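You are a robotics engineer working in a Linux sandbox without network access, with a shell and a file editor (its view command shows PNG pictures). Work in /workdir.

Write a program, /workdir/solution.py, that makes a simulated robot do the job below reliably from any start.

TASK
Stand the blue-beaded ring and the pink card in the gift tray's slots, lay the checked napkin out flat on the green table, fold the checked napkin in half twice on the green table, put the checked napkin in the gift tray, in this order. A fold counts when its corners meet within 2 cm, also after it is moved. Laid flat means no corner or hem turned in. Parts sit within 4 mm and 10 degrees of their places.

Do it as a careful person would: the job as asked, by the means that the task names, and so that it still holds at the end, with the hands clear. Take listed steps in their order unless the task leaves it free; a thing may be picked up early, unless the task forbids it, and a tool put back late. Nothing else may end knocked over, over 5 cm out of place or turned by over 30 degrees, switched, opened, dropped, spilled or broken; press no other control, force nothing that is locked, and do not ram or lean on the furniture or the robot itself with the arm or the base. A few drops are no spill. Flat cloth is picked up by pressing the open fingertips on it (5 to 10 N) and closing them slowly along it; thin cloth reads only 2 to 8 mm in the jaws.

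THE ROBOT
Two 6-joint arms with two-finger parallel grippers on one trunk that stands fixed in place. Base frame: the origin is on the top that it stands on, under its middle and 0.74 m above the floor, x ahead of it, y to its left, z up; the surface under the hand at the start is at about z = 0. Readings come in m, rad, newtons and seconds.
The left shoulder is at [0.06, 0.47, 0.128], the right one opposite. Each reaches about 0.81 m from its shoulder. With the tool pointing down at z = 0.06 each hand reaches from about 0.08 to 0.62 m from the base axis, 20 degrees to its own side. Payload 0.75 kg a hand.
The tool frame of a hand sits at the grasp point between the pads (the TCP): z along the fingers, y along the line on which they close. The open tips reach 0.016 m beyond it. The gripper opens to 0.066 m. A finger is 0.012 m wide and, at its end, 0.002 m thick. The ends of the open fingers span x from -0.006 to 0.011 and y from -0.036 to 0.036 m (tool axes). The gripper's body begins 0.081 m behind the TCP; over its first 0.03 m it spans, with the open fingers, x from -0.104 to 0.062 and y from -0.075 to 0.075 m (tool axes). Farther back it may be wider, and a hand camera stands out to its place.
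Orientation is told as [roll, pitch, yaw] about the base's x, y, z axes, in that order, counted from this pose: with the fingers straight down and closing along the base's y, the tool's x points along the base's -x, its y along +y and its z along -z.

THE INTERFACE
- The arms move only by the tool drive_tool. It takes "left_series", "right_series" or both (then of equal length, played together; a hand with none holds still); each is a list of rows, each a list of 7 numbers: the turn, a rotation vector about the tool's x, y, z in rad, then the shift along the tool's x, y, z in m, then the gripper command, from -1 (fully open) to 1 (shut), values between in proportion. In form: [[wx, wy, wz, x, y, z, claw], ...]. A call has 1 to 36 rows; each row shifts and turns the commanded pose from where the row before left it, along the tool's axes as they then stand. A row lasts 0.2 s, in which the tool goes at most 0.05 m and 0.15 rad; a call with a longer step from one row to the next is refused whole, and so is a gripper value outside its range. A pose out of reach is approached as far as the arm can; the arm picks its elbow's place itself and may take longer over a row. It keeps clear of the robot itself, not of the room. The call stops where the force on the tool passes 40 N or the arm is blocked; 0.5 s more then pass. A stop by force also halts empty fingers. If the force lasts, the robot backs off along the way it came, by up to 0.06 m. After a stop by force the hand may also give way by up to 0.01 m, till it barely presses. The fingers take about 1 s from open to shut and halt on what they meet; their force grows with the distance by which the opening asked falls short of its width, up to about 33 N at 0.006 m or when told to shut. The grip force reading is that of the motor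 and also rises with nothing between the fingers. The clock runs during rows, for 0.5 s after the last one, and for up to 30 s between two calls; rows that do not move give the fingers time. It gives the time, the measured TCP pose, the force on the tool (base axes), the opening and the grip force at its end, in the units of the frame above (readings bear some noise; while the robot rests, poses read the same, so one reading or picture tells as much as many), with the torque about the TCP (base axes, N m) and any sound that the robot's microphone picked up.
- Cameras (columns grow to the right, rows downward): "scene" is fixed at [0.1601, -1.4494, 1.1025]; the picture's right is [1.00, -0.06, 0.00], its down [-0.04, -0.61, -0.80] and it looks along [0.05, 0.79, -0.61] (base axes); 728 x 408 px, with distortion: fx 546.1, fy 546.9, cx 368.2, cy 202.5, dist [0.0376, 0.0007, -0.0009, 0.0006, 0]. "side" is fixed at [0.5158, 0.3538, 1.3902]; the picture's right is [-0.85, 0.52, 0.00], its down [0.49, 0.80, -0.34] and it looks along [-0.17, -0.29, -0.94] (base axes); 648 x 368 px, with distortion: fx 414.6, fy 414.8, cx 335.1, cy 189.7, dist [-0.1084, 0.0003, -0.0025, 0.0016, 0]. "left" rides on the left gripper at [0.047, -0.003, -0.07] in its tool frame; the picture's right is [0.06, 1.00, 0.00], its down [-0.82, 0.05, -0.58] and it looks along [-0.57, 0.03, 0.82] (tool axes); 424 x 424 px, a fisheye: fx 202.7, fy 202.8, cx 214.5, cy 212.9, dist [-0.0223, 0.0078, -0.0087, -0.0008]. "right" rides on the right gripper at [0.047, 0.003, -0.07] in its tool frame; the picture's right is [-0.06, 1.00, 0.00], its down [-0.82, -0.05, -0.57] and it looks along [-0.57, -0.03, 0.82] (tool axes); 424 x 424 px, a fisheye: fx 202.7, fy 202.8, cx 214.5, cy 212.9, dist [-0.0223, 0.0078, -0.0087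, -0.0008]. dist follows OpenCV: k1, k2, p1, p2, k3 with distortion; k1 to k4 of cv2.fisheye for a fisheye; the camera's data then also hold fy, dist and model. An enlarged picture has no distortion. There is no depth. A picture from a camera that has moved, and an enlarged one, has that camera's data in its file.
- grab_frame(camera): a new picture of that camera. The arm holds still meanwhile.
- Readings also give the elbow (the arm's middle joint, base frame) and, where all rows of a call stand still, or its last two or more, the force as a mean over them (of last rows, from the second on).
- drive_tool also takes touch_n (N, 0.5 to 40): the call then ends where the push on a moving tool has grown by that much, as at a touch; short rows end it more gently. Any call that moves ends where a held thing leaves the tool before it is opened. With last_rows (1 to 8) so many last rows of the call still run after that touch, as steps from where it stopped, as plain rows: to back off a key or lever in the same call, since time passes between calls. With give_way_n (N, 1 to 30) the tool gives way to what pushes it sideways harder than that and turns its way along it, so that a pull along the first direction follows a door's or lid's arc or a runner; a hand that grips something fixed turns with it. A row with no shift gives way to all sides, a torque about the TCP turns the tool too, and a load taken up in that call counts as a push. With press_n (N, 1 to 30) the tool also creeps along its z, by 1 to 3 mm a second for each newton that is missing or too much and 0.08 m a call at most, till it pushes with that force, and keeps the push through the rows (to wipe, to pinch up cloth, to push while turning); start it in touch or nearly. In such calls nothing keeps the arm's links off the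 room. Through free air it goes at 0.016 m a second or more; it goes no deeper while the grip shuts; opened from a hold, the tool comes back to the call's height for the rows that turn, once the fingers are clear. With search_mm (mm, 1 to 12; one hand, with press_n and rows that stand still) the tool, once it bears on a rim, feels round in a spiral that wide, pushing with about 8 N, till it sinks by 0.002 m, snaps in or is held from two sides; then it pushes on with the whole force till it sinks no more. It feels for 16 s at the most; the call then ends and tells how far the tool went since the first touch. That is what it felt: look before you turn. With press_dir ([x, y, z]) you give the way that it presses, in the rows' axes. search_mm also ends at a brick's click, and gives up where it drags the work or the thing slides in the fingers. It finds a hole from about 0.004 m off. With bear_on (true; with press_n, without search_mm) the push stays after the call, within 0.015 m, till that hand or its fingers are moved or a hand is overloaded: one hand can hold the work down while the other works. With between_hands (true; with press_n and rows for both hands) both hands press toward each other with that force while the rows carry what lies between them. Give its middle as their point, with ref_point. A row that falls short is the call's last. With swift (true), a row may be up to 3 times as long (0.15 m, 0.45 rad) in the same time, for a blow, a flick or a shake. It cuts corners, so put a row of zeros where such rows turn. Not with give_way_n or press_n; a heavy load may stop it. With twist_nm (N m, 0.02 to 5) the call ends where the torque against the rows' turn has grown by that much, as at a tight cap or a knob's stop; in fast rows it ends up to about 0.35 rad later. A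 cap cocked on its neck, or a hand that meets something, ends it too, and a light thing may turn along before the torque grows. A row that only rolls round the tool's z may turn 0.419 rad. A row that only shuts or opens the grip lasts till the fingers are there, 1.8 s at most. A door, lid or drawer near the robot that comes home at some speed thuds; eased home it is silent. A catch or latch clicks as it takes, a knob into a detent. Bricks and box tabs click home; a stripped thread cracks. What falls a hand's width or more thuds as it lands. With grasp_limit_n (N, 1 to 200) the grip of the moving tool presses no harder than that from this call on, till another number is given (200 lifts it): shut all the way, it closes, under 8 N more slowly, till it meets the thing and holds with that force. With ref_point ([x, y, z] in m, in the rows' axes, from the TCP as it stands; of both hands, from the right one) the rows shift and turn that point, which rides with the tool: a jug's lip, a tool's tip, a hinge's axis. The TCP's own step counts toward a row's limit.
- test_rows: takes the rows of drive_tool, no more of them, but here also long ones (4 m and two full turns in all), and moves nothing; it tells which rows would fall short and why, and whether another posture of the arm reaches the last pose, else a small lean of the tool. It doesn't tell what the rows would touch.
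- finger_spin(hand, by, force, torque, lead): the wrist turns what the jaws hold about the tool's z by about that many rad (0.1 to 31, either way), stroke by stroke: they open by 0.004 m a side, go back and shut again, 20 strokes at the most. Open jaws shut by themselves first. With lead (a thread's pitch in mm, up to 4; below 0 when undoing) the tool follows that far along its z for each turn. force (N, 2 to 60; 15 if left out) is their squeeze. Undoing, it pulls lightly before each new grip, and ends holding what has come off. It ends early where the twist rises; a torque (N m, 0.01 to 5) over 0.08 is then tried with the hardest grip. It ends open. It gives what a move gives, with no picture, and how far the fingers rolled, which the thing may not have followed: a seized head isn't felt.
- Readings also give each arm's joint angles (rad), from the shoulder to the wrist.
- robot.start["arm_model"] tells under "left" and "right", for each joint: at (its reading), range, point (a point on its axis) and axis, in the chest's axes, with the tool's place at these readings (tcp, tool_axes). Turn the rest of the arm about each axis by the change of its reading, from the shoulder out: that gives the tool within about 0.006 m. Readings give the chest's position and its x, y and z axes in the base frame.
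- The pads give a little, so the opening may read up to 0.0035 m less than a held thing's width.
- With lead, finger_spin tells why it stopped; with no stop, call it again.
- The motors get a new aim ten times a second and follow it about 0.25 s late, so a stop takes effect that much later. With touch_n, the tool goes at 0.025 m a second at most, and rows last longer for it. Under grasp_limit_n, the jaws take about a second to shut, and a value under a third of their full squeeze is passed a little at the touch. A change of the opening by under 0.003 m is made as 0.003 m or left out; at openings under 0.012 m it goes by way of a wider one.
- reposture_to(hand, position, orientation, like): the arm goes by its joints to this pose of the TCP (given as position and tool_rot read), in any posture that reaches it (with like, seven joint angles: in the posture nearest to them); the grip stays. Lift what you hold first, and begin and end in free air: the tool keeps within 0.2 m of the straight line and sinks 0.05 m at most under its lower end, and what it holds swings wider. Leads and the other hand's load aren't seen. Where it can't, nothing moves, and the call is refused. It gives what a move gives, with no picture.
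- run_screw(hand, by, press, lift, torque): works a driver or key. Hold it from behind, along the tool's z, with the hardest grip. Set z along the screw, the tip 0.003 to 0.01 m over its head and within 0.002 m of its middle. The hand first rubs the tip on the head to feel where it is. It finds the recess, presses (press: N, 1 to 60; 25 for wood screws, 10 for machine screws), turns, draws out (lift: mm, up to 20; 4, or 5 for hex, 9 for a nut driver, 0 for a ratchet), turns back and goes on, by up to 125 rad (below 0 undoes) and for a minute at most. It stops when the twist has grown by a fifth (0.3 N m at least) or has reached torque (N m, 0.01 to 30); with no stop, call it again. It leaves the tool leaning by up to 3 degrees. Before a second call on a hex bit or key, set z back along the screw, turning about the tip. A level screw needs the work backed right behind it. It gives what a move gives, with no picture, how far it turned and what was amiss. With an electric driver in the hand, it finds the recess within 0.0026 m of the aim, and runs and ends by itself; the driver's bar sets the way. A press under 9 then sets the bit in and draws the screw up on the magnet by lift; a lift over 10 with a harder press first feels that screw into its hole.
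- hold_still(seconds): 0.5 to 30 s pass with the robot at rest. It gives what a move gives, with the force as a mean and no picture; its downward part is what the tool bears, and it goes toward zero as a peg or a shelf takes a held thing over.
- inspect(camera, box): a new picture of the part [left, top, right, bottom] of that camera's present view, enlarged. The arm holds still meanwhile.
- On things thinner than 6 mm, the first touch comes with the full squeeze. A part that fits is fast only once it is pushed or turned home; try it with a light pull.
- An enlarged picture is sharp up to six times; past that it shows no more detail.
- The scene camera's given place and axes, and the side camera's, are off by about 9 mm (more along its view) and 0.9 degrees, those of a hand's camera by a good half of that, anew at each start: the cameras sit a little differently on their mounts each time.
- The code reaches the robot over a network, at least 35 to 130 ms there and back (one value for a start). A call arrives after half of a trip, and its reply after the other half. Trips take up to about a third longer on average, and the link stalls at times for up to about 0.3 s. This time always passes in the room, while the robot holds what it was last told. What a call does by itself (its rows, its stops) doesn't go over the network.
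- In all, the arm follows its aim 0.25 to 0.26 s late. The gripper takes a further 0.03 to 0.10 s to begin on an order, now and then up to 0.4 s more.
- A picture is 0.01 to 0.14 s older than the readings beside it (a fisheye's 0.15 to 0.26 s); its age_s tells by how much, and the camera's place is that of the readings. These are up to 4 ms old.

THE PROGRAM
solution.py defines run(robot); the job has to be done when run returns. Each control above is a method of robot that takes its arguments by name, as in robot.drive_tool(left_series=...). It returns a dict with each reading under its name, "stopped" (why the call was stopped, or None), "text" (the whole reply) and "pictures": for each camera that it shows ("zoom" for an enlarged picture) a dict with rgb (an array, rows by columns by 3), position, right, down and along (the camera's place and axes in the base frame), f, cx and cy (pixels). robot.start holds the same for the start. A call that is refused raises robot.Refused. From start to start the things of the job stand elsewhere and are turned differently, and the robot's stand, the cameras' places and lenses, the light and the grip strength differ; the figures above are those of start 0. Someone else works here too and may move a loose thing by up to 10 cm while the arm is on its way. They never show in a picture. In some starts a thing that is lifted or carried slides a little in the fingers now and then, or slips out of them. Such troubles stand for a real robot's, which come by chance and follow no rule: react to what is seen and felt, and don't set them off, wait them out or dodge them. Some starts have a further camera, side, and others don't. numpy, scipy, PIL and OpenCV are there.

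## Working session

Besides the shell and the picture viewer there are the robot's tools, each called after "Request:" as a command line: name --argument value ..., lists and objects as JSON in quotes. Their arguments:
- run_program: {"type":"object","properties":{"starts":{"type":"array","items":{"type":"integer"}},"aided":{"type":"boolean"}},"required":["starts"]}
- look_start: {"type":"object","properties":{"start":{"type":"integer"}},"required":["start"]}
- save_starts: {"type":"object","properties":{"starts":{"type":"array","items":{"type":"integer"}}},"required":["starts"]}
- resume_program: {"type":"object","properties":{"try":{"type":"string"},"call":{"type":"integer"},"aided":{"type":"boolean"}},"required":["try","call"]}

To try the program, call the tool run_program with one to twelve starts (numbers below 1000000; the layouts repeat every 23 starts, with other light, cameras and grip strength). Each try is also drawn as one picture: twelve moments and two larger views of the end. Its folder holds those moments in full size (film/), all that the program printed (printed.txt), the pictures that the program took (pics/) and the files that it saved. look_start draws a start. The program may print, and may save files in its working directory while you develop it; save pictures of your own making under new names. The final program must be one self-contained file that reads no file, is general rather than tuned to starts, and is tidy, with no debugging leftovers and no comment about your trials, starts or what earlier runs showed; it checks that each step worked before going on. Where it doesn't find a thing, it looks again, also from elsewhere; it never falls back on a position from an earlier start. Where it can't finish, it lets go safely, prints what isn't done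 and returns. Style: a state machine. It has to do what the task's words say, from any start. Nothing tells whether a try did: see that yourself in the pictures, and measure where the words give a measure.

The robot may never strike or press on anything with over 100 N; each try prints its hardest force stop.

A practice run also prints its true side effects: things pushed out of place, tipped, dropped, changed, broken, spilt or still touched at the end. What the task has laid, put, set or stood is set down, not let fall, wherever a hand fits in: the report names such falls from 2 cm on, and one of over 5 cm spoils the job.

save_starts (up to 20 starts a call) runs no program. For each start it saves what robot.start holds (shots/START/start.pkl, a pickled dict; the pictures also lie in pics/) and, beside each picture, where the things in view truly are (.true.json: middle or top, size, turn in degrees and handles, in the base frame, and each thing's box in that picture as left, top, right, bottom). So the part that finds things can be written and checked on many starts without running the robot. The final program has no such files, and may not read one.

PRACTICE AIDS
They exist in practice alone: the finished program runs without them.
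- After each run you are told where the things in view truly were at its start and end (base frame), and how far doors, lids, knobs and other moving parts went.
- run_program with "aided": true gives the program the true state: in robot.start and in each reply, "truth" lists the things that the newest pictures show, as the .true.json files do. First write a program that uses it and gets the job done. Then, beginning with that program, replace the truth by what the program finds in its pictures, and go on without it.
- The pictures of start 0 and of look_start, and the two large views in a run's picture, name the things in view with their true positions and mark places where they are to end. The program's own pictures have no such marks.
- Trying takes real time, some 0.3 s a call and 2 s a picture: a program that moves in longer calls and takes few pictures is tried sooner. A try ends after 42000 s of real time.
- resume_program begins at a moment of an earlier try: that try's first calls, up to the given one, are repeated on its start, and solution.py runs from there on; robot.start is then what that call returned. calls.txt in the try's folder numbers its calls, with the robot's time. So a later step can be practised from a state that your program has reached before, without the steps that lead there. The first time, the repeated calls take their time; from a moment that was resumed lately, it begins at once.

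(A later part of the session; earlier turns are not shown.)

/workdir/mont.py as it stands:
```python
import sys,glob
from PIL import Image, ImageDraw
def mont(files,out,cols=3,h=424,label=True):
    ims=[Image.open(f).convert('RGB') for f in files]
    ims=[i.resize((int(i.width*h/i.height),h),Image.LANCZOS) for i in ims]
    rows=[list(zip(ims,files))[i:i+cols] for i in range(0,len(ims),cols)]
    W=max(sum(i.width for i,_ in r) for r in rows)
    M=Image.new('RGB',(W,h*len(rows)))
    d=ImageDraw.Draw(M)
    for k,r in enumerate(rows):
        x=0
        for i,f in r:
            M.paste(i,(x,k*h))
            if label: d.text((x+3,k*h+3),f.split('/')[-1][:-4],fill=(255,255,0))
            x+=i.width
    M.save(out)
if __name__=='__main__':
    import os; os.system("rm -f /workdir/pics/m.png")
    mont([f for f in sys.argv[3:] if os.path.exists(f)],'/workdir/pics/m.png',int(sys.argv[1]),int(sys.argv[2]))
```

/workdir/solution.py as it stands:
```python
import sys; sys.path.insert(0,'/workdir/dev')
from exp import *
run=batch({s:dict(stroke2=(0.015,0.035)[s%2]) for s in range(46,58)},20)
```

```bash
cd /workdir; ls runs | tr '\n' ' ' | sed 's/0[0-2][0-9]_start[0-9]* //g; s/03[0-2]_start[0-9]* //g; s/062_start[0-9]* //g'; echo; ls runs/045_start6 | head -20; for r in 033 034 035 036 037 038 039 040 041 042 043 044 045; do for d in runs/${r}_start*; do echo "### $d"; head -12 $d/out.txt | cut -c1-200; done; done
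```

```text
033_start6 034_start37 035_start37 036_start37 037_start37 038_start37 039_start37 040_start37 041_start37 042_start37 043_start6 044_start6 045_start6 046_start6 047_start6 048_start6 049_start6 050_start6 051_start6 052_start6 053_start6 054_start6 055_start6 056_start6 057_start6 058_start6 059_start6 060_start6 061_start6 
calls.txt
film
film.png
out.txt
pics
printed.txt
solution.py
v
### runs/033_start6
x0.376 y0.004 bite 0.048 F 4 shut 0.0000: 334(z4) 342(z1) at [376   3   4] f5 | shut 0.0031 272(z4) 300(z1) | 0.0031 up 0.0031 227(z4) 258(z2)
x0.376 y0.004 bite 0.048 F 14 shut 0.0000: 242(z2) 268(z1) at [377   2   4] f19 | shut 0.0032 240(z2) 261(z1) | 0.0024 up 0.0024 222(z2) 269(z2)
x0.370 y-0.004 bite 0.042 F 8 shut 0.0000: 225(z6) 269(z2) at [370  -5   4] f17 | shut 0.0053 217(z2) 263(z2) | 0.0020 up 0.0020 197(z2) 264(z2)
### runs/034_start37
[ 493 -160    2] [ 473 -146    1]
shut [ 438 -107    2] corner [ 465 -121    1] dist 31 0.0018
up [ 438 -106   76] corner [ 431 -103   32] dist 44 0.0018
shake0 [ 440 -104   88] corner [ 434 -100   44] dist 45 0.0018
shake1 [ 437 -103   84] corner [ 432 -100   40] dist 45 0.0018
### runs/035_start37
down [ 476 -144    2] corner [ 473 -147    0] rel [ 0 -4 -2] 0.0 f12
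slid [ 460 -129    3] corner [ 458 -132    0] rel [ 0 -4 -3] 0.0 f4
slid [ 484 -152    3] corner [ 482 -155    0] rel [ 1 -4 -3] 0.0 f6
end [ 486 -155   27] corner [ 479 -154    1] rel [ -6  -4 -26] 0.0 f-5
### runs/036_start37
down [ 474 -144    2] corner [ 473 -147    1] rel [ 2 -3 -1] 0.0399 f11
shut [ 471 -139    2] corner [ 469 -141    1] rel [ 0 -3 -1] 0.0032 f11
up [ 472 -142   26] corner [ 470 -145   25] rel [ 0 -3 -1] 0.0018 f-5
down [ 481 -149    2] corner [ 479 -151    1] rel [ 0 -2 -1] 0.0018 f11
FAIL NoWay('no way through [[0.5, -0.17, 0.0]]') plan:125<follow:133<move:136<open_along:108<run:17
### runs/037_start37
down [ 464 -132    4] corner [ 473 -147    1] rel [17 -4 -3] 0.036 f13
shut [ 464 -132    4] corner [ 475 -146    1] rel [17 -2 -3] 0.0018 f12
up [ 464 -133   37] corner [ 476 -147    1] rel [ 18  -1 -36] 0.0 f-4
open [ 464 -132    4] corner [ 472 -164    1] rel [ 28 -17  -3] 0.0493 f6
end [ 463 -133   27] corner [ 472 -164    1] rel [ 28 -16 -26] 0.05 f-5
### runs/038_start37
down [ 439 -108    2] corner [ 473 -146    1] rel [51 -4 -1] 0.0458 f13
shut [ 439 -107    2] corner [ 462 -119    1] rel [25  8 -1] 0.0021 f7
up [ 438 -107   44] corner [ 441 -114    1] rel [  6  -3 -43] 0.0021 f-5
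low [425 -93   5] corner [ 450 -115    1] rel [33  1 -4] 0.0021 f3
open [ 453 -120    3] corner [ 490 -160    1] rel [55 -3 -2] 0.0455 f6
end [ 455 -123   25] corner [ 491 -160    1] rel [ 52  -1 -24] 0.0455 f-4
### runs/039_start37
[-0.6213  0.3009  0.6528]
0.7979177248570856 [ 0.7803  0.7203  1.1736 -0.0258  1.2494 -0.0114]
shut [ 435 -104    2] corner [ 458 -126    1] rel [  0 -32   1] 0.0028
a [360 -80 127] corner [355 -84  86] rel [ 3 -5 41] 0.0018
b [360 -79 129] corner [352 -85  89] rel [  0 -10  40] 0.0018
### runs/040_start37
down [ 470 -143    2] corner [ 473 -148    0] rel [ 5 -1 -2] 0.0 f20 0.98
up [ 470 -143   18] corner [ 471 -149    1] rel [  5  -4 -17] 0.0 f-4 0.98
down [ 463 -139    2] corner [ 470 -149    0] rel [11 -2 -2] 0.0 f26 0.98
up [ 465 -137   12] corner [ 471 -149    1] rel [ 12  -5 -11] 0.0 f-5 0.97
down [ 462 -135    2] corner [ 471 -149    1] rel [16 -3 -1] 0.0 f22 0.97
up [ 462 -134   16] corner [ 471 -149    1] rel [ 17  -4 -15] 0.0 f-4 0.97
### runs/041_start37
down [ 471 -144    2] corner [ 473 -147    0] rel [ 3 -1 -2] 0.028 f12 0.98
shut [ 471 -142    2] corner [ 471 -143    0] rel [ 1  0 -2] 0.0024 f10 0.97
up [ 470 -143   26] corner [ 470 -144   18] rel [ 1 -1 -8] 0.0021 f-5 0.96
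open [ 471 -142   29] corner [ 477 -151    1] rel [ 10  -2 -28] 0.0297 f-3 0.98
end [ 471 -143   36] corner [ 477 -151    1] rel [ 10  -2 -35] 0.0297 f-5 0.98
down [ 474 -152    3] corner [ 477 -151    1] rel [ 1  3 -2] 0.0399 f16 0.98
shut [ 471 -148    3] corner [ 474 -145    1] rel [ 0  4 -2] 0.0018 f9 0.97
up [ 473 -153   16] corner [ 476 -150   14] rel [ 1  4 -2] 0.0018 f-5 0.97
over [ 445 -123    9] corner [ 448 -121    6] rel [ 1  4 -3] 0.0018 f-0 0.93
open [ 444 -124    7] corner [ 453 -127    7] rel [9 4 0] 0.0301 f-1 0.94
end [ 444 -124   25] corner [ 453 -127    7] rel [  9   5 -18] 0.0301 f-5 0.94
### runs/042_start37
shut [ 470 -141    2] corner [ 470 -142    1] rel [ 1 -1 -1] 0.0038 lag [ 3 -4  1] [-2. -1.  8.] 0.97
up [ 471 -143    6] corner [ 473 -147    0] rel [ 4 -1 -6] 0.0018 lag [ 2 -1  5] [-2.  0. -5.] 0.95
pull [ 477 -148   10] corner [ 479 -154    1] rel [ 6 -2 -9] 0.0018 lag [ 2 -2  1] [-10.  -7.  -1.] 0.97
pull [ 481 -153    9] corner [ 484 -158    1] rel [ 6 -2 -8] 0.0018 lag [ 3 -3  2] [-11.  -7.   0.] 0.96
pull [ 486 -156   10] corner [ 489 -162    1] rel [ 7 -2 -9] 0.0018 lag [ 4 -6  1] [-12.  -5.  -0.] 0.95
open [ 483 -151    8] corner [ 492 -162    1] rel [15 -2 -7] 0.0199 lag [  8 -11   3] [4. 3. 0.] 0.94
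end [ 489 -162   25] corner [ 491 -161    1] rel [  0   2 -24] 0.0199 lag [1 1 5] [-1. -0. -4.] 0.94
### runs/043_start6
[[ 390  161    4]
 [ 390  168    1]
 [ 386 -174    1]
 [ 393 -173    3]]
down l [371 101   3] gap 0.0479 top [390 162   5] low [390 169   1] | r [ 367 -114    3] gap 0.0476 top [ 393 -174    5] low [ 386 -174    1] |
[array([ 3., -6., 15.]), array([ 2.,  2., 16.])]
shut l [370  99   3] gap 0.0027 top [389 136  19] low [392 150   6] | r [ 367 -114    3] gap 0.0037 top [ 394 -151    1] low [ 390 -155    1] |
up l [370 100  89] gap 0.0024 top [392  90  41] low [395 161   5] | r [ 365 -112   88] gap 0.0014 top [ 386 -146   69] low [ 392 -160    1] |
### runs/044_start6
[[ 390  161    4]
 [ 390  168    1]
 [ 386 -174    1]
 [ 393 -173    3]]
FAIL NoWay('no way through [[0.38, 0.1, 0.04], [0.38, -0.12, 0.03]]') plan:125<follow:133<move:136<down:17<run:16
### runs/045_start6
down l [372 100   3] gap 0.0478 top [390 162   5] low [390 168   1] |
shut l [373 102   3] gap 0.0043 top [394 143  14] low [392 165   6] |
18 l [373 102  18] gap 0.0046 top [397 143   2] low [392 168   2] |
up l [373 101  88] gap 0.0046 top [409 112   2] low [391 170   5] |
down r [ 367 -113    3] gap 0.0474 top [ 423 -139    8] low [ 391 -168    1] |
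shut r [ 369 -115    3] gap 0.0041 top [ 400 -150   10] low [ 388 -165    2] |
   !! 152 ['stopped in row 3 (right hand): the held thing left the tool; the commanded pose is now the measured one']
FAIL Lost('stopped in row 3 (right hand): the held thing left the tool; the commanded pose is now the measured one') play:110<run:129<follow:133<move:136<rise:21<run:17
```

```bash
cd /workdir; for r in 046 047 048 049 050 051 052 053 054 055 056; do for d in runs/${r}_start*; do echo "### $d"; sed -n '4,$p' $d/solution.py | grep -v "^\s*$" | cut -c1-210 | head -24; echo "--"; grep -v "^\[\|^ \[" $d/out.txt | head -9 | cut -c1-170; done; done | head -330
```

```text
### runs/046_start6
def run(robot):
    k=runno()-45
    d,b,q=old(robot,'/workdir/runs/012_start6/fold0.pkl'); L,R=b.arms; HOOK[0]=lambda *a:None
    C=corners(d)
    ends={L:(0,1),R:(3,2)}
    for a,(kind,bite,force,inset,shut) in zip(b.arms,[[('along',0.048,7,0.018,0.005),('along',0.048,7,0.018,0.0035)],[('across',0.045,5,0,0.0),('across',0.045,5,0,0.004)]][k]):
        i,j=ends[a]
        x=min(C[i,0],C[j,0])-inset if kind=='along' else max(C[i,0],C[j,0])+0.007-bite/2
        P={a:pinch_choices(b,a,Grip(np.array([x,C[i,1]-a.side*0.06,0]),np.pi/2 if kind=='along' else 0.0),[0])[0].pose}
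        def st(tag):
            C=corners(d); print(tag,'%s %s gap %.4f top %s low %s |'%(a.name[0],mm(a.pose.p),a.gap,mm(C[i]),mm(C[j])))
        down(b,P,bite,force); st('down')
        b.grip(dict.fromkeys(P,shut),pace=0.006); st('shut'); keep(d,'shut',b.zoom(a,a.pose.p,0.035))
        rise(b,list(P),0.018); st('18'); rise(b,list(P),0.07,0.02); st('up'); keep(d,'up',b.zoom(a,a.pose.p,0.035))
        rise(b,list(P),-0.08,0.02); b.grip({a:0.04}); rise(b,list(P),0.04,0.02)
--
down l [374 101   3] gap 0.0449 top [390 162   4] low [390 168   1] |
shut l [372  99   3] gap 0.0077 top [396 144  29] low [403 166   8] |
18 l [374 102  18] gap 0.0019 top [403 152  18] low [404 167   7] |
up l [375 102  87] gap 0.0019 top [403 151  95] low [404 167   7] |
down r [ 377 -113    3] gap 0.0444 top [ 424 -147    3] low [ 388 -172    1] |
shut r [ 376 -113    3] gap 0.0066 top [ 412 -141    5] low [ 406 -161    1] |
   !! 152 ['stopped in row 1 (right hand): the held thing left the tool; the commanded pose is now the measured one']
FAIL Lost('stopped in row 1 (right hand): the held thing left the tool; the commanded pose is now the measured one') play:110<run:129<follow:133<move:136<rise:21<run:17
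### runs/047_start6
def run(robot):
    k=runno()-47
    d,b,q=old(robot,'/workdir/runs/012_start6/fold0.pkl'); L,R=b.arms; HOOK[0]=lambda *a:None
    C=corners(d)
    ends={L:(0,1),R:(3,2)}
    def st(tag):
        C=corners(d); print(tag,*['%s %s gap %.4f top %s low %s |'%(a.name[0],mm(a.pose.p),a.gap,mm(C[i]),mm(C[j])) for a,(i,j) in ends.items()])
    def at(inset):
        ch={a:[c for c in pinch_choices(b,a,Grip(np.array([C[j,0]-inset,a.side*0.1,0]),np.pi/2),[0]) if np.cos(yaw_of(c.pose.R))>0] for a,(i,j) in ends.items()}
        return {a:c.pose for a,c in compatible(b,ch)[0][1].items()}
    def pics(tag):
        for a in b.arms: keep(d,tag,b.zoom(a,at_height(a.pose.p,0),0.06))
    if k==0:
        P=at(0.018); down(b,P,0.064,20); st('down')
    else:
        P=at(0.014); down(b,P,0.06,2); st('down')
        b.move({a:shifted(a.aim,-0.022*X) for a in P},step=0.006,free=False); st('slid'); rise(b,list(P),0.02,0.01); pics('slid')
        P=at(0.006); b.move({a:shifted(p,0.012*Z) for a,p in P.items()},widths=dict.fromkeys(P,0.046),rest=2)
        b.move(P,step=0.008,rest=1,free=False); b.bear_down(list(P),4); st('down')
    b.grip(dict.fromkeys(P,0.0),pace=0.006); st('shut')
    rise(b,list(P),0.018); rise(b,list(P),0.07,0.02); st('up'); pics('up')
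--
down l [373 100   5] gap 0.0621 top [390 160   3] low [391 167   1] | r [ 367 -101    4] gap 0.0627 top [ 391 -172    8] low [ 386 -172    1] |
shut l [369  93   5] gap 0.0071 top [386 110  18] low [388 136  10] | r [361 -97   5] gap 0.0044 top [ 363 -146   23] low [ 381 -148    1] |
up l [366  93  91] gap 0.0027 top [399 105  89] low [401 107  42] | r [361 -92  91] gap 0.0032 top [ 373 -139   72] low [ 440 -129    1] |
### runs/048_start6
def run(robot):
    k=runno()-47
    d,b,q=old(robot,'/workdir/runs/012_start6/fold0.pkl'); L,R=b.arms; HOOK[0]=lambda *a:None
    C=corners(d)
    ends={L:(0,1),R:(3,2)}
    def st(tag):
        C=corners(d); print(tag,*['%s %s gap %.4f top %s low %s |'%(a.name[0],mm(a.pose.p),a.gap,mm(C[i]),mm(C[j])) for a,(i,j) in ends.items()])
    def at(inset):
        ch={a:[c for c in pinch_choices(b,a,Grip(np.array([C[j,0]-inset,a.side*0.1,0]),np.pi/2),[0]) if np.cos(yaw_of(c.pose.R))>0] for a,(i,j) in ends.items()}
        return {a:c.pose for a,c in compatible(b,ch)[0][1].items()}
    def pics(tag):
        for a in b.arms: keep(d,tag,b.zoom(a,at_height(a.pose.p,0),0.06))
    if k==0:
        P=at(0.018); down(b,P,0.064,20); st('down')
    else:
        P=at(0.014); down(b,P,0.06,2); st('down')
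        b.move({a:shifted(a.aim,-0.022*X) for a in P},step=0.006,free=False); st('slid'); rise(b,list(P),0.02,0.01); pics('slid')
        P=at(0.006); b.move({a:shifted(p,0.012*Z) for a,p in P.items()},widths=dict.fromkeys(P,0.046),rest=2)
        b.move(P,step=0.008,rest=1,free=False); b.bear_down(list(P),4); st('down')
    b.grip(dict.fromkeys(P,0.0),pace=0.006); st('shut')
    rise(b,list(P),0.018); rise(b,list(P),0.07,0.02); st('up'); pics('up')
--
down l [377 100   5] gap 0.0598 top [390 161   5] low [390 168   1] | r [ 372 -100    5] gap 0.0595 top [ 392 -173    9] low [ 386 -174    1] |
slid l [355  99   5] gap 0.0598 top [368 162   5] low [369 168   1] | r [ 351 -101    5] gap 0.0595 top [ 373 -173    8] low [ 368 -173    1] |
down l [384  99   3] gap 0.0461 top [369 161   4] low [370 168   1] | r [ 380 -101    4] gap 0.0457 top [ 373 -174    1] low [ 369 -174    1] |
shut l [384 100   3] gap 0.0000 top [384 145   4] low [380 157   1] | r [ 380 -100    4] gap 0.0000 top [ 365 -191    4] low [ 364 -185    1] |
   !! 143 ['stopped in row 4 (left hand): the held thing left the tool; the commanded pose is now the measured one']
FAIL Lost('stopped in row 4 (left hand): the held thing left the tool; the commanded pose is now the measured one') play:110<run:129<follow:133<move:136<rise:21<run:24
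### runs/049_start6
def run(robot):
    k=runno()-49
    d,b,q=old(robot,'/workdir/runs/012_start6/fold0.pkl'); L,R=b.arms
    def st(tag,*a):
        if tag in('press','shut','lifted','taut','laid','open','end'):
            C=corners(d); print(tag,*['%s %.4f'%(mm(a.pose.p),a.gap) for a in b.arms],'top',mm(C[0]),mm(C[3]),'low',mm(C[1]),mm(C[2]))
            if tag in('taut','laid','end'): film(d,tag,('scene',),[0.32,0.03,0.07],0.16)
            if tag=='lifted':
                for a in b.arms: keep(d,tag,b.look(a))
    HOOK[0]=st
    print(mm(q) if not isinstance(q,dict) else q)
    bite,force,dy,inset=[(0.064,20,0.0,0.018),(0.064,12,0.005,0.012),(0.054,20,-0.005,0.012)][k]
    Q=np.array([[0.224,-0.172+dy,0],[0.392,-0.172+dy,0],[0.392,0.168+dy,0],[0.224,0.168+dy,0]])
    edges = np.array([[0.305, -0.02, 0.0], [0.28, -0.005, 0.0], [0.33, -0.005, 0.0]])
    lay=plan_fold(b,fold_grips(Q,Y,inset),Q.mean(0),edges,Y,0.22)
    pinch(b,lay.poses,bite,force)
    lay.run(stretch=False)
    b.settle({arm: shifted(arm.aim, 0.003 * Z) for arm in b.arms}, 0.0015, 1)
    open_along(b, b.arms, -lay.back, 0.012, 0.03)
    withdraw(b, b.arms); st('end')
--
FAIL ValueError('setting an array element with a sequence. The requested array has an inhomogeneous shape after 1 dimensions. The detected shape was (2,) + inhomogeneous 
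### runs/050_start6
def run(robot):
    k=runno()-49
    d,b,q=old(robot,'/workdir/runs/012_start6/fold0.pkl'); L,R=b.arms
    def st(tag,*a):
        if tag in('press','shut','lifted','taut','laid','open','end'):
            C=corners(d); print(tag,*['%s %.4f'%(mm(a.pose.p),a.gap) for a in b.arms],'top',mm(C[0]),mm(C[3]),'low',mm(C[1]),mm(C[2]))
            if tag in('taut','laid','end'): film(d,tag,('scene',),[0.32,0.03,0.07],0.16)
            if tag=='lifted':
                for a in b.arms: keep(d,tag,b.look(a))
    HOOK[0]=st
    print(mm(q) if not isinstance(q,dict) else q)
    bite,force,dy,inset=[(0.064,20,0.0,0.018),(0.064,12,0.005,0.012),(0.054,20,-0.005,0.012)][k]
    Q=np.array([[0.224,-0.172+dy,0],[0.392,-0.172+dy,0],[0.392,0.168+dy,0],[0.224,0.168+dy,0]])
    edges = np.array([[0.305, -0.02, 0.0], [0.28, -0.005, 0.0], [0.33, -0.005, 0.0]])
    lay=plan_fold(b,fold_grips(Q,Y,inset),Q.mean(0),edges,Y,0.22)
    pinch(b,lay.poses,bite,force)
    lay.run(stretch=False)
    b.settle({arm: shifted(arm.aim, 0.003 * Z) for arm in b.arms}, 0.0015, 1)
    open_along(b, b.arms, -lay.back, 0.012, 0.03)
    withdraw(b, b.arms); st('end')
--
FAIL ValueError('setting an array element with a sequence. The requested array has an inhomogeneous shape after 1 dimensions. The detected shape was (2,) + inhomogeneous 
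### runs/051_start6
def run(robot):
    k=runno()-51
    d,b,q=old(robot,'/workdir/runs/012_start6/fold0.pkl'); L,R=b.arms
    def st(tag,*a):
        if tag in('press','shut','lifted','taut','laid','open','end'):
            C=corners(d); print(tag,*['%s %.4f'%(mm(a.pose.p),a.gap) for a in b.arms],'top',mm(C[0]),mm(C[3]),'low',mm(C[1]),mm(C[2]))
            if tag in('taut','laid','end'): film(d,tag,('scene',),[0.32,0.03,0.07],0.16)
            if tag=='lifted':
                for a in b.arms: keep(d,tag,b.look(a))
    HOOK[0]=st
    bite,force,dy,inset=[(0.064,20,0.0,0.018),(0.064,12,0.005,0.012),(0.054,20,-0.005,0.012)][k]
    Q=np.array([[0.224,-0.172+dy,0],[0.392,-0.172+dy,0],[0.392,0.168+dy,0],[0.224,0.168+dy,0]])
    edges = np.array([[0.305, -0.02, 0.0], [0.28, -0.005, 0.0], [0.33, -0.005, 0.0]])
    lay=plan_fold(b,fold_grips(Q,Y,inset),Q.mean(0),edges,Y,0.22)
    pinch(b,lay.poses,bite,force)
    lay.run(stretch=False)
    b.settle({arm: shifted(arm.aim, 0.003 * Z) for arm in b.arms}, 0.0015, 1)
    open_along(b, b.arms, -lay.back, 0.012, 0.03)
    withdraw(b, b.arms); st('end')
--
press [242  -1   5] 0.0636 [374  -3   3] 0.0629 top [390 160   4] [ 391 -173    9] low [391 168   1] [ 386 -174    1]
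shut [242   2   5] 0.0043 [371  -3   3] 0.0037 top [390 128   4] [ 385 -139    3] low [388 143   1] [ 380 -150    1]
lifted [243  -1  21] 0.0024 [371  -2  17] 0.0024 top [398 122   4] [ 387 -134    1] low [390 145   3] [ 380 -149    1]
taut [240  90 209] 0.0024 [371  90 204] 0.0024 top [400  89  75] [366  68  60] low [305 105   1] [249  54   3]
laid [239 -20   8] 0.0026 [373 -18   5] 0.0024 top [401 108   1] [374 113   1] low [291 116   1] [241 130   1]
open [236 -34   6] 0.0299 [373 -35   5] 0.0299 top [396 109   1] [375 109   1] low [291 116   1] [242 132   1]
end [236 -46  82] 0.0298 [374 -49  85] 0.0299 top [391 105   1] [369 105   1] low [285 106   1] [234 123   1]
### runs/052_start6
def run(robot):
    k=runno()-51
    d,b,q=old(robot,'/workdir/runs/012_start6/fold0.pkl'); L,R=b.arms
    def st(tag,*a):
        if tag in('press','shut','lifted','taut','laid','open','end'):
            C=corners(d); print(tag,*['%s %.4f'%(mm(a.pose.p),a.gap) for a in b.arms],'top',mm(C[0]),mm(C[3]),'low',mm(C[1]),mm(C[2]))
            if tag in('taut','laid','end'): film(d,tag,('scene',),[0.32,0.03,0.07],0.16)
            if tag=='lifted':
                for a in b.arms: keep(d,tag,b.look(a))
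    HOOK[0]=st
    bite,force,dy,inset=[(0.064,20,0.0,0.018),(0.064,12,0.005,0.012),(0.054,20,-0.005,0.012)][k]
    Q=np.array([[0.224,-0.172+dy,0],[0.392,-0.172+dy,0],[0.392,0.168+dy,0],[0.224,0.168+dy,0]])
    edges = np.array([[0.305, -0.02, 0.0], [0.28, -0.005, 0.0], [0.33, -0.005, 0.0]])
    lay=plan_fold(b,fold_grips(Q,Y,inset),Q.mean(0),edges,Y,0.22)
    pinch(b,lay.poses,bite,force)
    lay.run(stretch=False)
    b.settle({arm: shifted(arm.aim, 0.003 * Z) for arm in b.arms}, 0.0015, 1)
    open_along(b, b.arms, -lay.back, 0.012, 0.03)
    withdraw(b, b.arms); st('end')
--
press [379   4   3] 0.0622 [237   2   6] 0.0627 top [390 160   4] [ 395 -171    5] low [391 168   1] [ 388 -172    1]
shut [377   3   3] 0.0094 [236   1   6] 0.0049 top [382 133   5] [ 393 -149   11] low [383 147   3] [ 389 -151    1]
lifted [377   1  23] 0.0092 [236   1  20] 0.0020 top [380 133   5] [ 393 -151    7] low [381 148   3] [ 389 -152    1]
taut [378  90 215] 0.0092 [234  87 207] 0.0020 top [390 107  85] [395  64  63] low [237 121   1] [298  47   1]
laid [377 -23  17] 0.0092 [233 -15  12] 0.0020 top [381 103   3] [388 107   1] low [224 168   3] [290  77   1]
open [375 -35  10] 0.0303 [231 -33   8] 0.0299 top [380 100   3] [387 105   1] low [223 168   5] [290  76   1]
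FAIL NoWay('no way through [[0.38, -0.05, 0.03], [0.23, -0.04, 0.03]]') plan:125<follow:133<withdraw:114<run:22
### runs/053_start6
def run(robot):
    k=runno()-53
    d,b,q=old(robot,'/workdir/runs/012_start6/fold0.pkl'); L,R=b.arms; HOOK[0]=lambda *a:None
    def st(tag):
        C=corners(d); print(tag,'%s %.4f'%(mm(a.pose.p),a.gap),'top',mm(C[0]),mm(C[3]),'low',mm(C[1]),mm(C[2]))
        keep(d,tag,b.zoom(a,np.array([0.39,-0.002,0.008]),0.05))
    a=L; a.width=0.064
    pose=Pose(np.array([0.376,-0.002,TOUCH]),attitude(np.pi,0.6)); print(a.solve(pose), a.camera_at(a.solve(pose)).p)
    down(b,{a:pose},0.064,14); st('down')
    for w in (0.05,0.038,0.026,0.014,0.0):
        b.grip({a:w},pace=0.006); st('w%d'%(w*1e3))
    rise(b,[a],0.008); st('r8'); rise(b,[a],0.012); st('r20'); rise(b,[a],0.025,0.01); st('r45')
--
FAIL TypeError("unsupported operand type(s) for +: 'NoneType' and 'float'") pose_at:85<camera_at:94<run:11
### runs/054_start6
def run(robot):
    k=runno()-54
    d,b,q=old(robot,'/workdir/runs/012_start6/fold0.pkl'); L,R=b.arms; HOOK[0]=lambda *a:None
    def st(tag):
        C=corners(d); print(tag,'%s %.4f'%(mm(a.pose.p),a.gap),'top',mm(C[0]),mm(C[3]),'low',mm(C[1]),mm(C[2]))
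        keep(d,tag,b.zoom(a,np.array([0.39,-0.002,0.008]),0.05))
    a=L; a.width=0.064
    pose=Pose(np.array([0.376,-0.002,TOUCH]),attitude(np.pi,0.05)); print(a.solve(pose), a.camera_at(a.solve(pose)).p)
    down(b,{a:pose},0.064,14); st('down')
    for w in (0.05,0.038,0.026,0.014,0.0):
        b.grip({a:w},pace=0.006); st('w%d'%(w*1e3))
    rise(b,[a],0.008); st('r8'); rise(b,[a],0.012); st('r20'); rise(b,[a],0.025,0.01); st('r45')
--
down [375  -2   3] 0.0624 top [390 161   4] [ 394 -171    4] low [391 168   1] [ 388 -172    1]
w50 [375  -2   3] 0.0503 top [397 152   4] [ 400 -163    5] low [398 159   1] [ 393 -164    1]
w38 [375  -1   3] 0.0371 top [403 146   4] [ 405 -157    6] low [404 153   1] [ 398 -158    1]
w26 [375  -1   3] 0.0248 top [407 141   4] [ 411 -148    6] low [409 148   1] [ 404 -150    1]
   !! 141 ['stopped in row 1 (left hand): the held thing left the tool; the commanded pose is now the measured one']
FAIL Lost('stopped in row 1 (left hand): the held thing left the tool; the commanded pose is now the measured one') play:110<grip:213<run:14
### runs/055_start6
    o=b.other(a); best=None
    for dx,dy,yaw,lean,z in itertools.product((0.06,0.09,0.12,0.15),(0,-0.04,-0.08,-0.12),np.arange(-3,3.2,0.4),(0,0.3,0.6),(0.03,)):
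        p=Pose(at_height(at+dx*out+dy*Y,z),attitude(yaw,lean,bearing(at-o.shoulder))); s=o.solve(p)
        if s is None: continue
        cam=o.camera_at(s); v=unit(at-cam.p); score=-(v@out)
        if v@cam.R[:,2]>0.5 and (best is None or score>best[0]) and b.clearance({a:q,o:s})>0.005: best=(score,s,cam.p)
    print(best); return best[1]
@guarded
def run(robot):
    k=runno()-55
    d,b,q=old(robot,'/workdir/runs/012_start6/fold0.pkl'); L,R=b.arms; HOOK[0]=lambda *a:None
    def st(tag):
        C=corners(d); print(tag,'%s %.4f'%(mm(a.pose.p),a.gap),'top',mm(C[0]),mm(C[3]),'low',mm(C[1]),mm(C[2]))
        keep(d,tag,b.zoom(R,np.array([0.39,-0.002,0.015]),0.04))
    def ok(f,*a,**k):
        try: f(*a,**k)
        except Lost: print('lost'); L.push=-14*Z*(f==b.grip); f(*a,**k)
    a=L; a.width=0.064
    pose=Pose(np.array([0.376,-0.002,TOUCH]),attitude(np.pi,-0.3))
    import pickle
    s=pickle.load(open('/workdir/dev/eye.pkl','rb'))
    down(b,{a:pose},0.064,14); b.travel({R:s},widths={R:OPEN})
    for w in (0.03,0.018,0.01,0.005):
        ok(b.grip,{a:w},pace=0.006); st('w%d'%(w*1e3))
--
w30 [375   1   5] 0.0298 top [406 139   4] [ 409 -146    4] low [405 149   1] [ 403 -147    1]
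w18 [375   0   5] 0.0177 top [416 131   2] [ 412 -138    5] low [406 149   1] [ 406 -140    1]
   !! 137 ['stopped in row 1 (left hand): the held thing left the tool; the commanded pose is now the measured one']
lost
w10 [374   1   5] 0.0122 top [417 130   2] [ 415 -132    5] low [406 151   1] [ 409 -133    1]
w5 [373   1   5] 0.0060 top [418 128   2] [ 415 -130    7] low [405 151   1] [ 410 -132    1]
r8 [376  -4  16] 0.0060 top [423 122   2] [ 416 -133    4] low [406 153   2] [ 410 -134    1]
r20 [376  -2  22] 0.0060 top [424 121   2] [ 417 -132    5] low [406 153   2] [ 410 -134    1]
r45 [376  -1  48] 0.0060 top [430 112   2] [ 423 -119    6] low [411 149   2] [ 418 -122    1]
### runs/056_start6
def poses(b):
    return {a:Pose(np.array([0.378,y,TOUCH+0.003]),attitude(np.pi,LEAN)) for a,y in zip(b.arms,(0.097,-0.105))}
@guarded
def run(robot):
    k=runno()-56
    d,b,q=old(robot,'/workdir/runs/012_start6/fold0.pkl'); L,R=b.arms; HOOK[0]=lambda *a:None
    ends={L:(0,1),R:(3,2)}
    def st(tag):
        C=corners(d); print(tag,*['%s %s gap %.4f top %s low %s |'%(a.name[0],mm(a.pose.p),a.gap,mm(C[i]),mm(C[j])) for a,(i,j) in ends.items()])
        for a in b.arms: keep(d,tag,b.zoom(a,at_height(P[a].p+0.012*X,0.01),0.045))
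    P=poses(b); S={a:shifted(p,0.0*X) for a,p in P.items()}
    P={a:shifted(p,-0.04*X) for a,p in S.items()}
    down(b,{a:shifted(p,-0.1*X) for a,p in S.items()},0.064,2); b.move({a:shifted(a.aim,-0.04*X) for a in b.arms},step=0.012,free=False); rise(b,b.arms,0.015,0.008)
    b.move({a:shifted(p,0.012*Z) for a,p in P.items()},rest=1); b.move(P,step=0.008,rest=1,free=False); b.bear_down(b.arms,10)
    b.grip({L:0.038,R:0.046},pace=0.006); st('ridge')
    rise(b,b.arms,0.008)
    b.move({a:shifted(P[a],0.028*X+0.008*Z) for a in b.arms},step=0.01,rest=1); st('off')
    W=0.036; Q={}
    for a in b.arms:
        Rr=rot(-a.side*0.17*X)@P[a].R; inner=at_height(P[a].p+0.022*X,0.005)
        Q[a]=Pose(inner+W/2*Rr[:,1]*np.sign(Rr[2,1]),Rr)
    b.move({a:shifted(Q[a],0.004*Z) for a in b.arms},step=0.01,rest=1,widths=dict.fromkeys(b.arms,W)); b.move(Q,rest=1); b.settle(Q); st('before')
    b.move({a:shifted(Q[a],-0.02*X) for a in b.arms},step=0.004,rest=1); st('in')
    paths={a:[shifted(a.aim,(-W/2*Q[a].R[:,1]*np.sign(Q[a].R[2,1])+0.005*Z)*(i+1)/6) for i in range(6)] for a in b.arms}
--
ridge l [339  96   7] gap 0.0376 top [360 143  11] low [358 153   6] | r [ 340 -103    6] gap 0.0442 top [ 358 -159    3] low [ 352 -160    1] |
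off l [366  97  16] gap 0.0377 top [360 152   7] low [359 160   4] | r [ 366 -103   17] gap 0.0467 top [ 358 -167    1] low [ 353 -168    1] |
before l [360  79   9] gap 0.0374 top [360 152   7] low [359 161   4] | r [361 -88   8] gap 0.0355 top [ 359 -165    1] low [ 353 -168    1] |
in l [341  79   9] gap 0.0377 top [352 152   4] low [354 159   1] | r [342 -88   8] gap 0.0357 top [ 349 -165    1] low [ 349 -168    1] |
shut l [340  97   8] gap 0.0000 top [353 153   3] low [355 160   1] | r [ 340 -105    6] gap 0.0000 top [ 350 -164    1] low [ 348 -168    1] |
up l [340  97  87] gap 0.0000 top [353 155   5] low [355 163   2] | r [ 341 -105   86] gap 0.0000 top [ 350 -165    1] low [ 349 -169    1] |
```

```bash
cd /workdir; ls runs/055_start6/v runs/054_start6/v runs/056_start6/v runs/043_start6/v runs/046_start6/v 2>/dev/null | tr '\n' ' '; python mont.py 4 380 runs/055_start6/v/*.png
```

```text
runs/043_start6/v: 137_up_left.png 138_up_right.png 139_up_scene.png  runs/046_start6/v: 134_shut_left.png 139_up_left.png 151_shut_right.png  runs/054_start6/v: 131_down_left.png 134_w50_left.png 137_w38_left.png 140_w26_left.png  runs/055_start6/v: 133_w30_right.png 136_w18_right.png 141_w10_right.png 144_w5_right.png 147_r8_right.png 150_r20_right.png 153_r45_right.png  runs/056_start6/v: 138_ridge_left.png 139_ridge_right.png 143_off_left.png 144_off_right.png 151_before_left.png 152_before_right.png 155_in_left.png 156_in_right.png 159_shut_left.png 160_shut_right.png 164_up_left.png 165_up_right.png 
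```

View /workdir/pics/m.png

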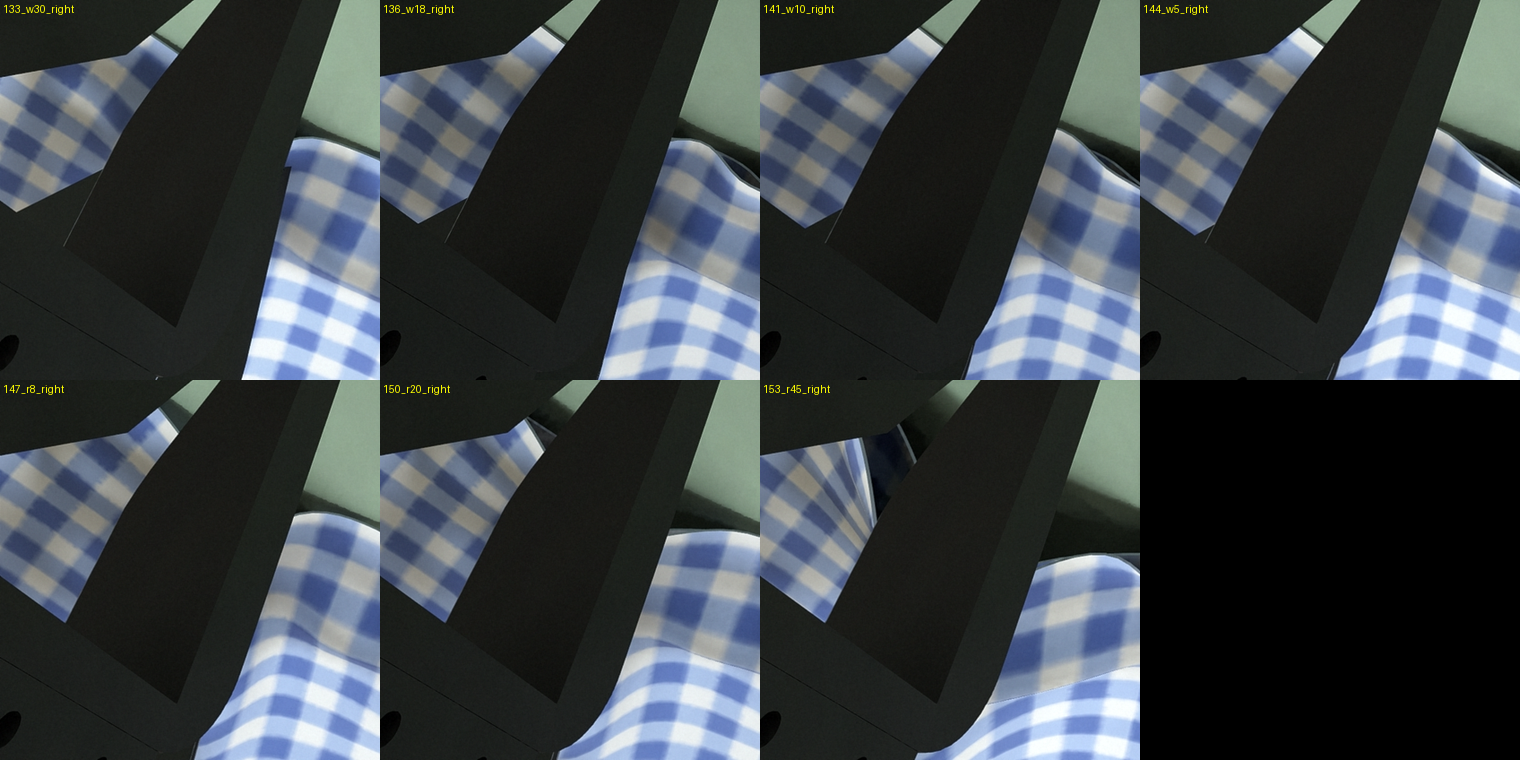

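```bash
cd /workdir && ls && wc -l src/* dev/*.py && cat src/g_cloth.py
```

```text
dev
mont.py
pics
runs
shots
show_truth.py
solution.py
src
start0
      0 src/__pycache__
    135 src/a_head.py
    198 src/b_arm.py
    127 src/c_picture.py
    166 src/d_calib.py
    251 src/e_body.py
    186 src/f_map.py
    308 src/f_things.py
    505 src/g_cloth.py
    511 src/h_parts.py
    331 src/i_job.py
     83 dev/aided.py
     46 dev/base.py
     23 dev/build.py
     58 dev/cam.py
     34 dev/dry.py
      5 dev/drylab.py
     61 dev/edgefit.py
     44 dev/exp.py
     36 dev/fake.py
     77 dev/fingerfit.py
     17 dev/fric.py
     23 dev/gf2.py
     43 dev/glob_fit.py
     43 dev/harness.py
     68 dev/job.py
     25 dev/kin.py
     71 dev/lab.py
     41 dev/parts.py
     20 dev/sum.py
     20 dev/t_cal.py
     11 dev/t_col.py
     20 dev/t_col2.py
     13 dev/t_col3.py
     29 dev/t_dims.py
      6 dev/t_find.py
      9 dev/t_fing.py
     13 dev/t_fit.py
      8 dev/t_grain.py
     28 dev/t_lie2.py
     23 dev/t_lie_grasp.py
     21 dev/t_lying.py
      7 dev/t_map.py
     18 dev/t_near.py
     16 dev/t_pat.py
     10 dev/t_plan.py
     19 dev/t_reach.py
     22 dev/t_rect.py
      8 dev/t_view.py
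     17 dev/test_calib_offline.py
     21 dev/two.py
   3875 totalwc: src/__pycache__: Is a directory
```

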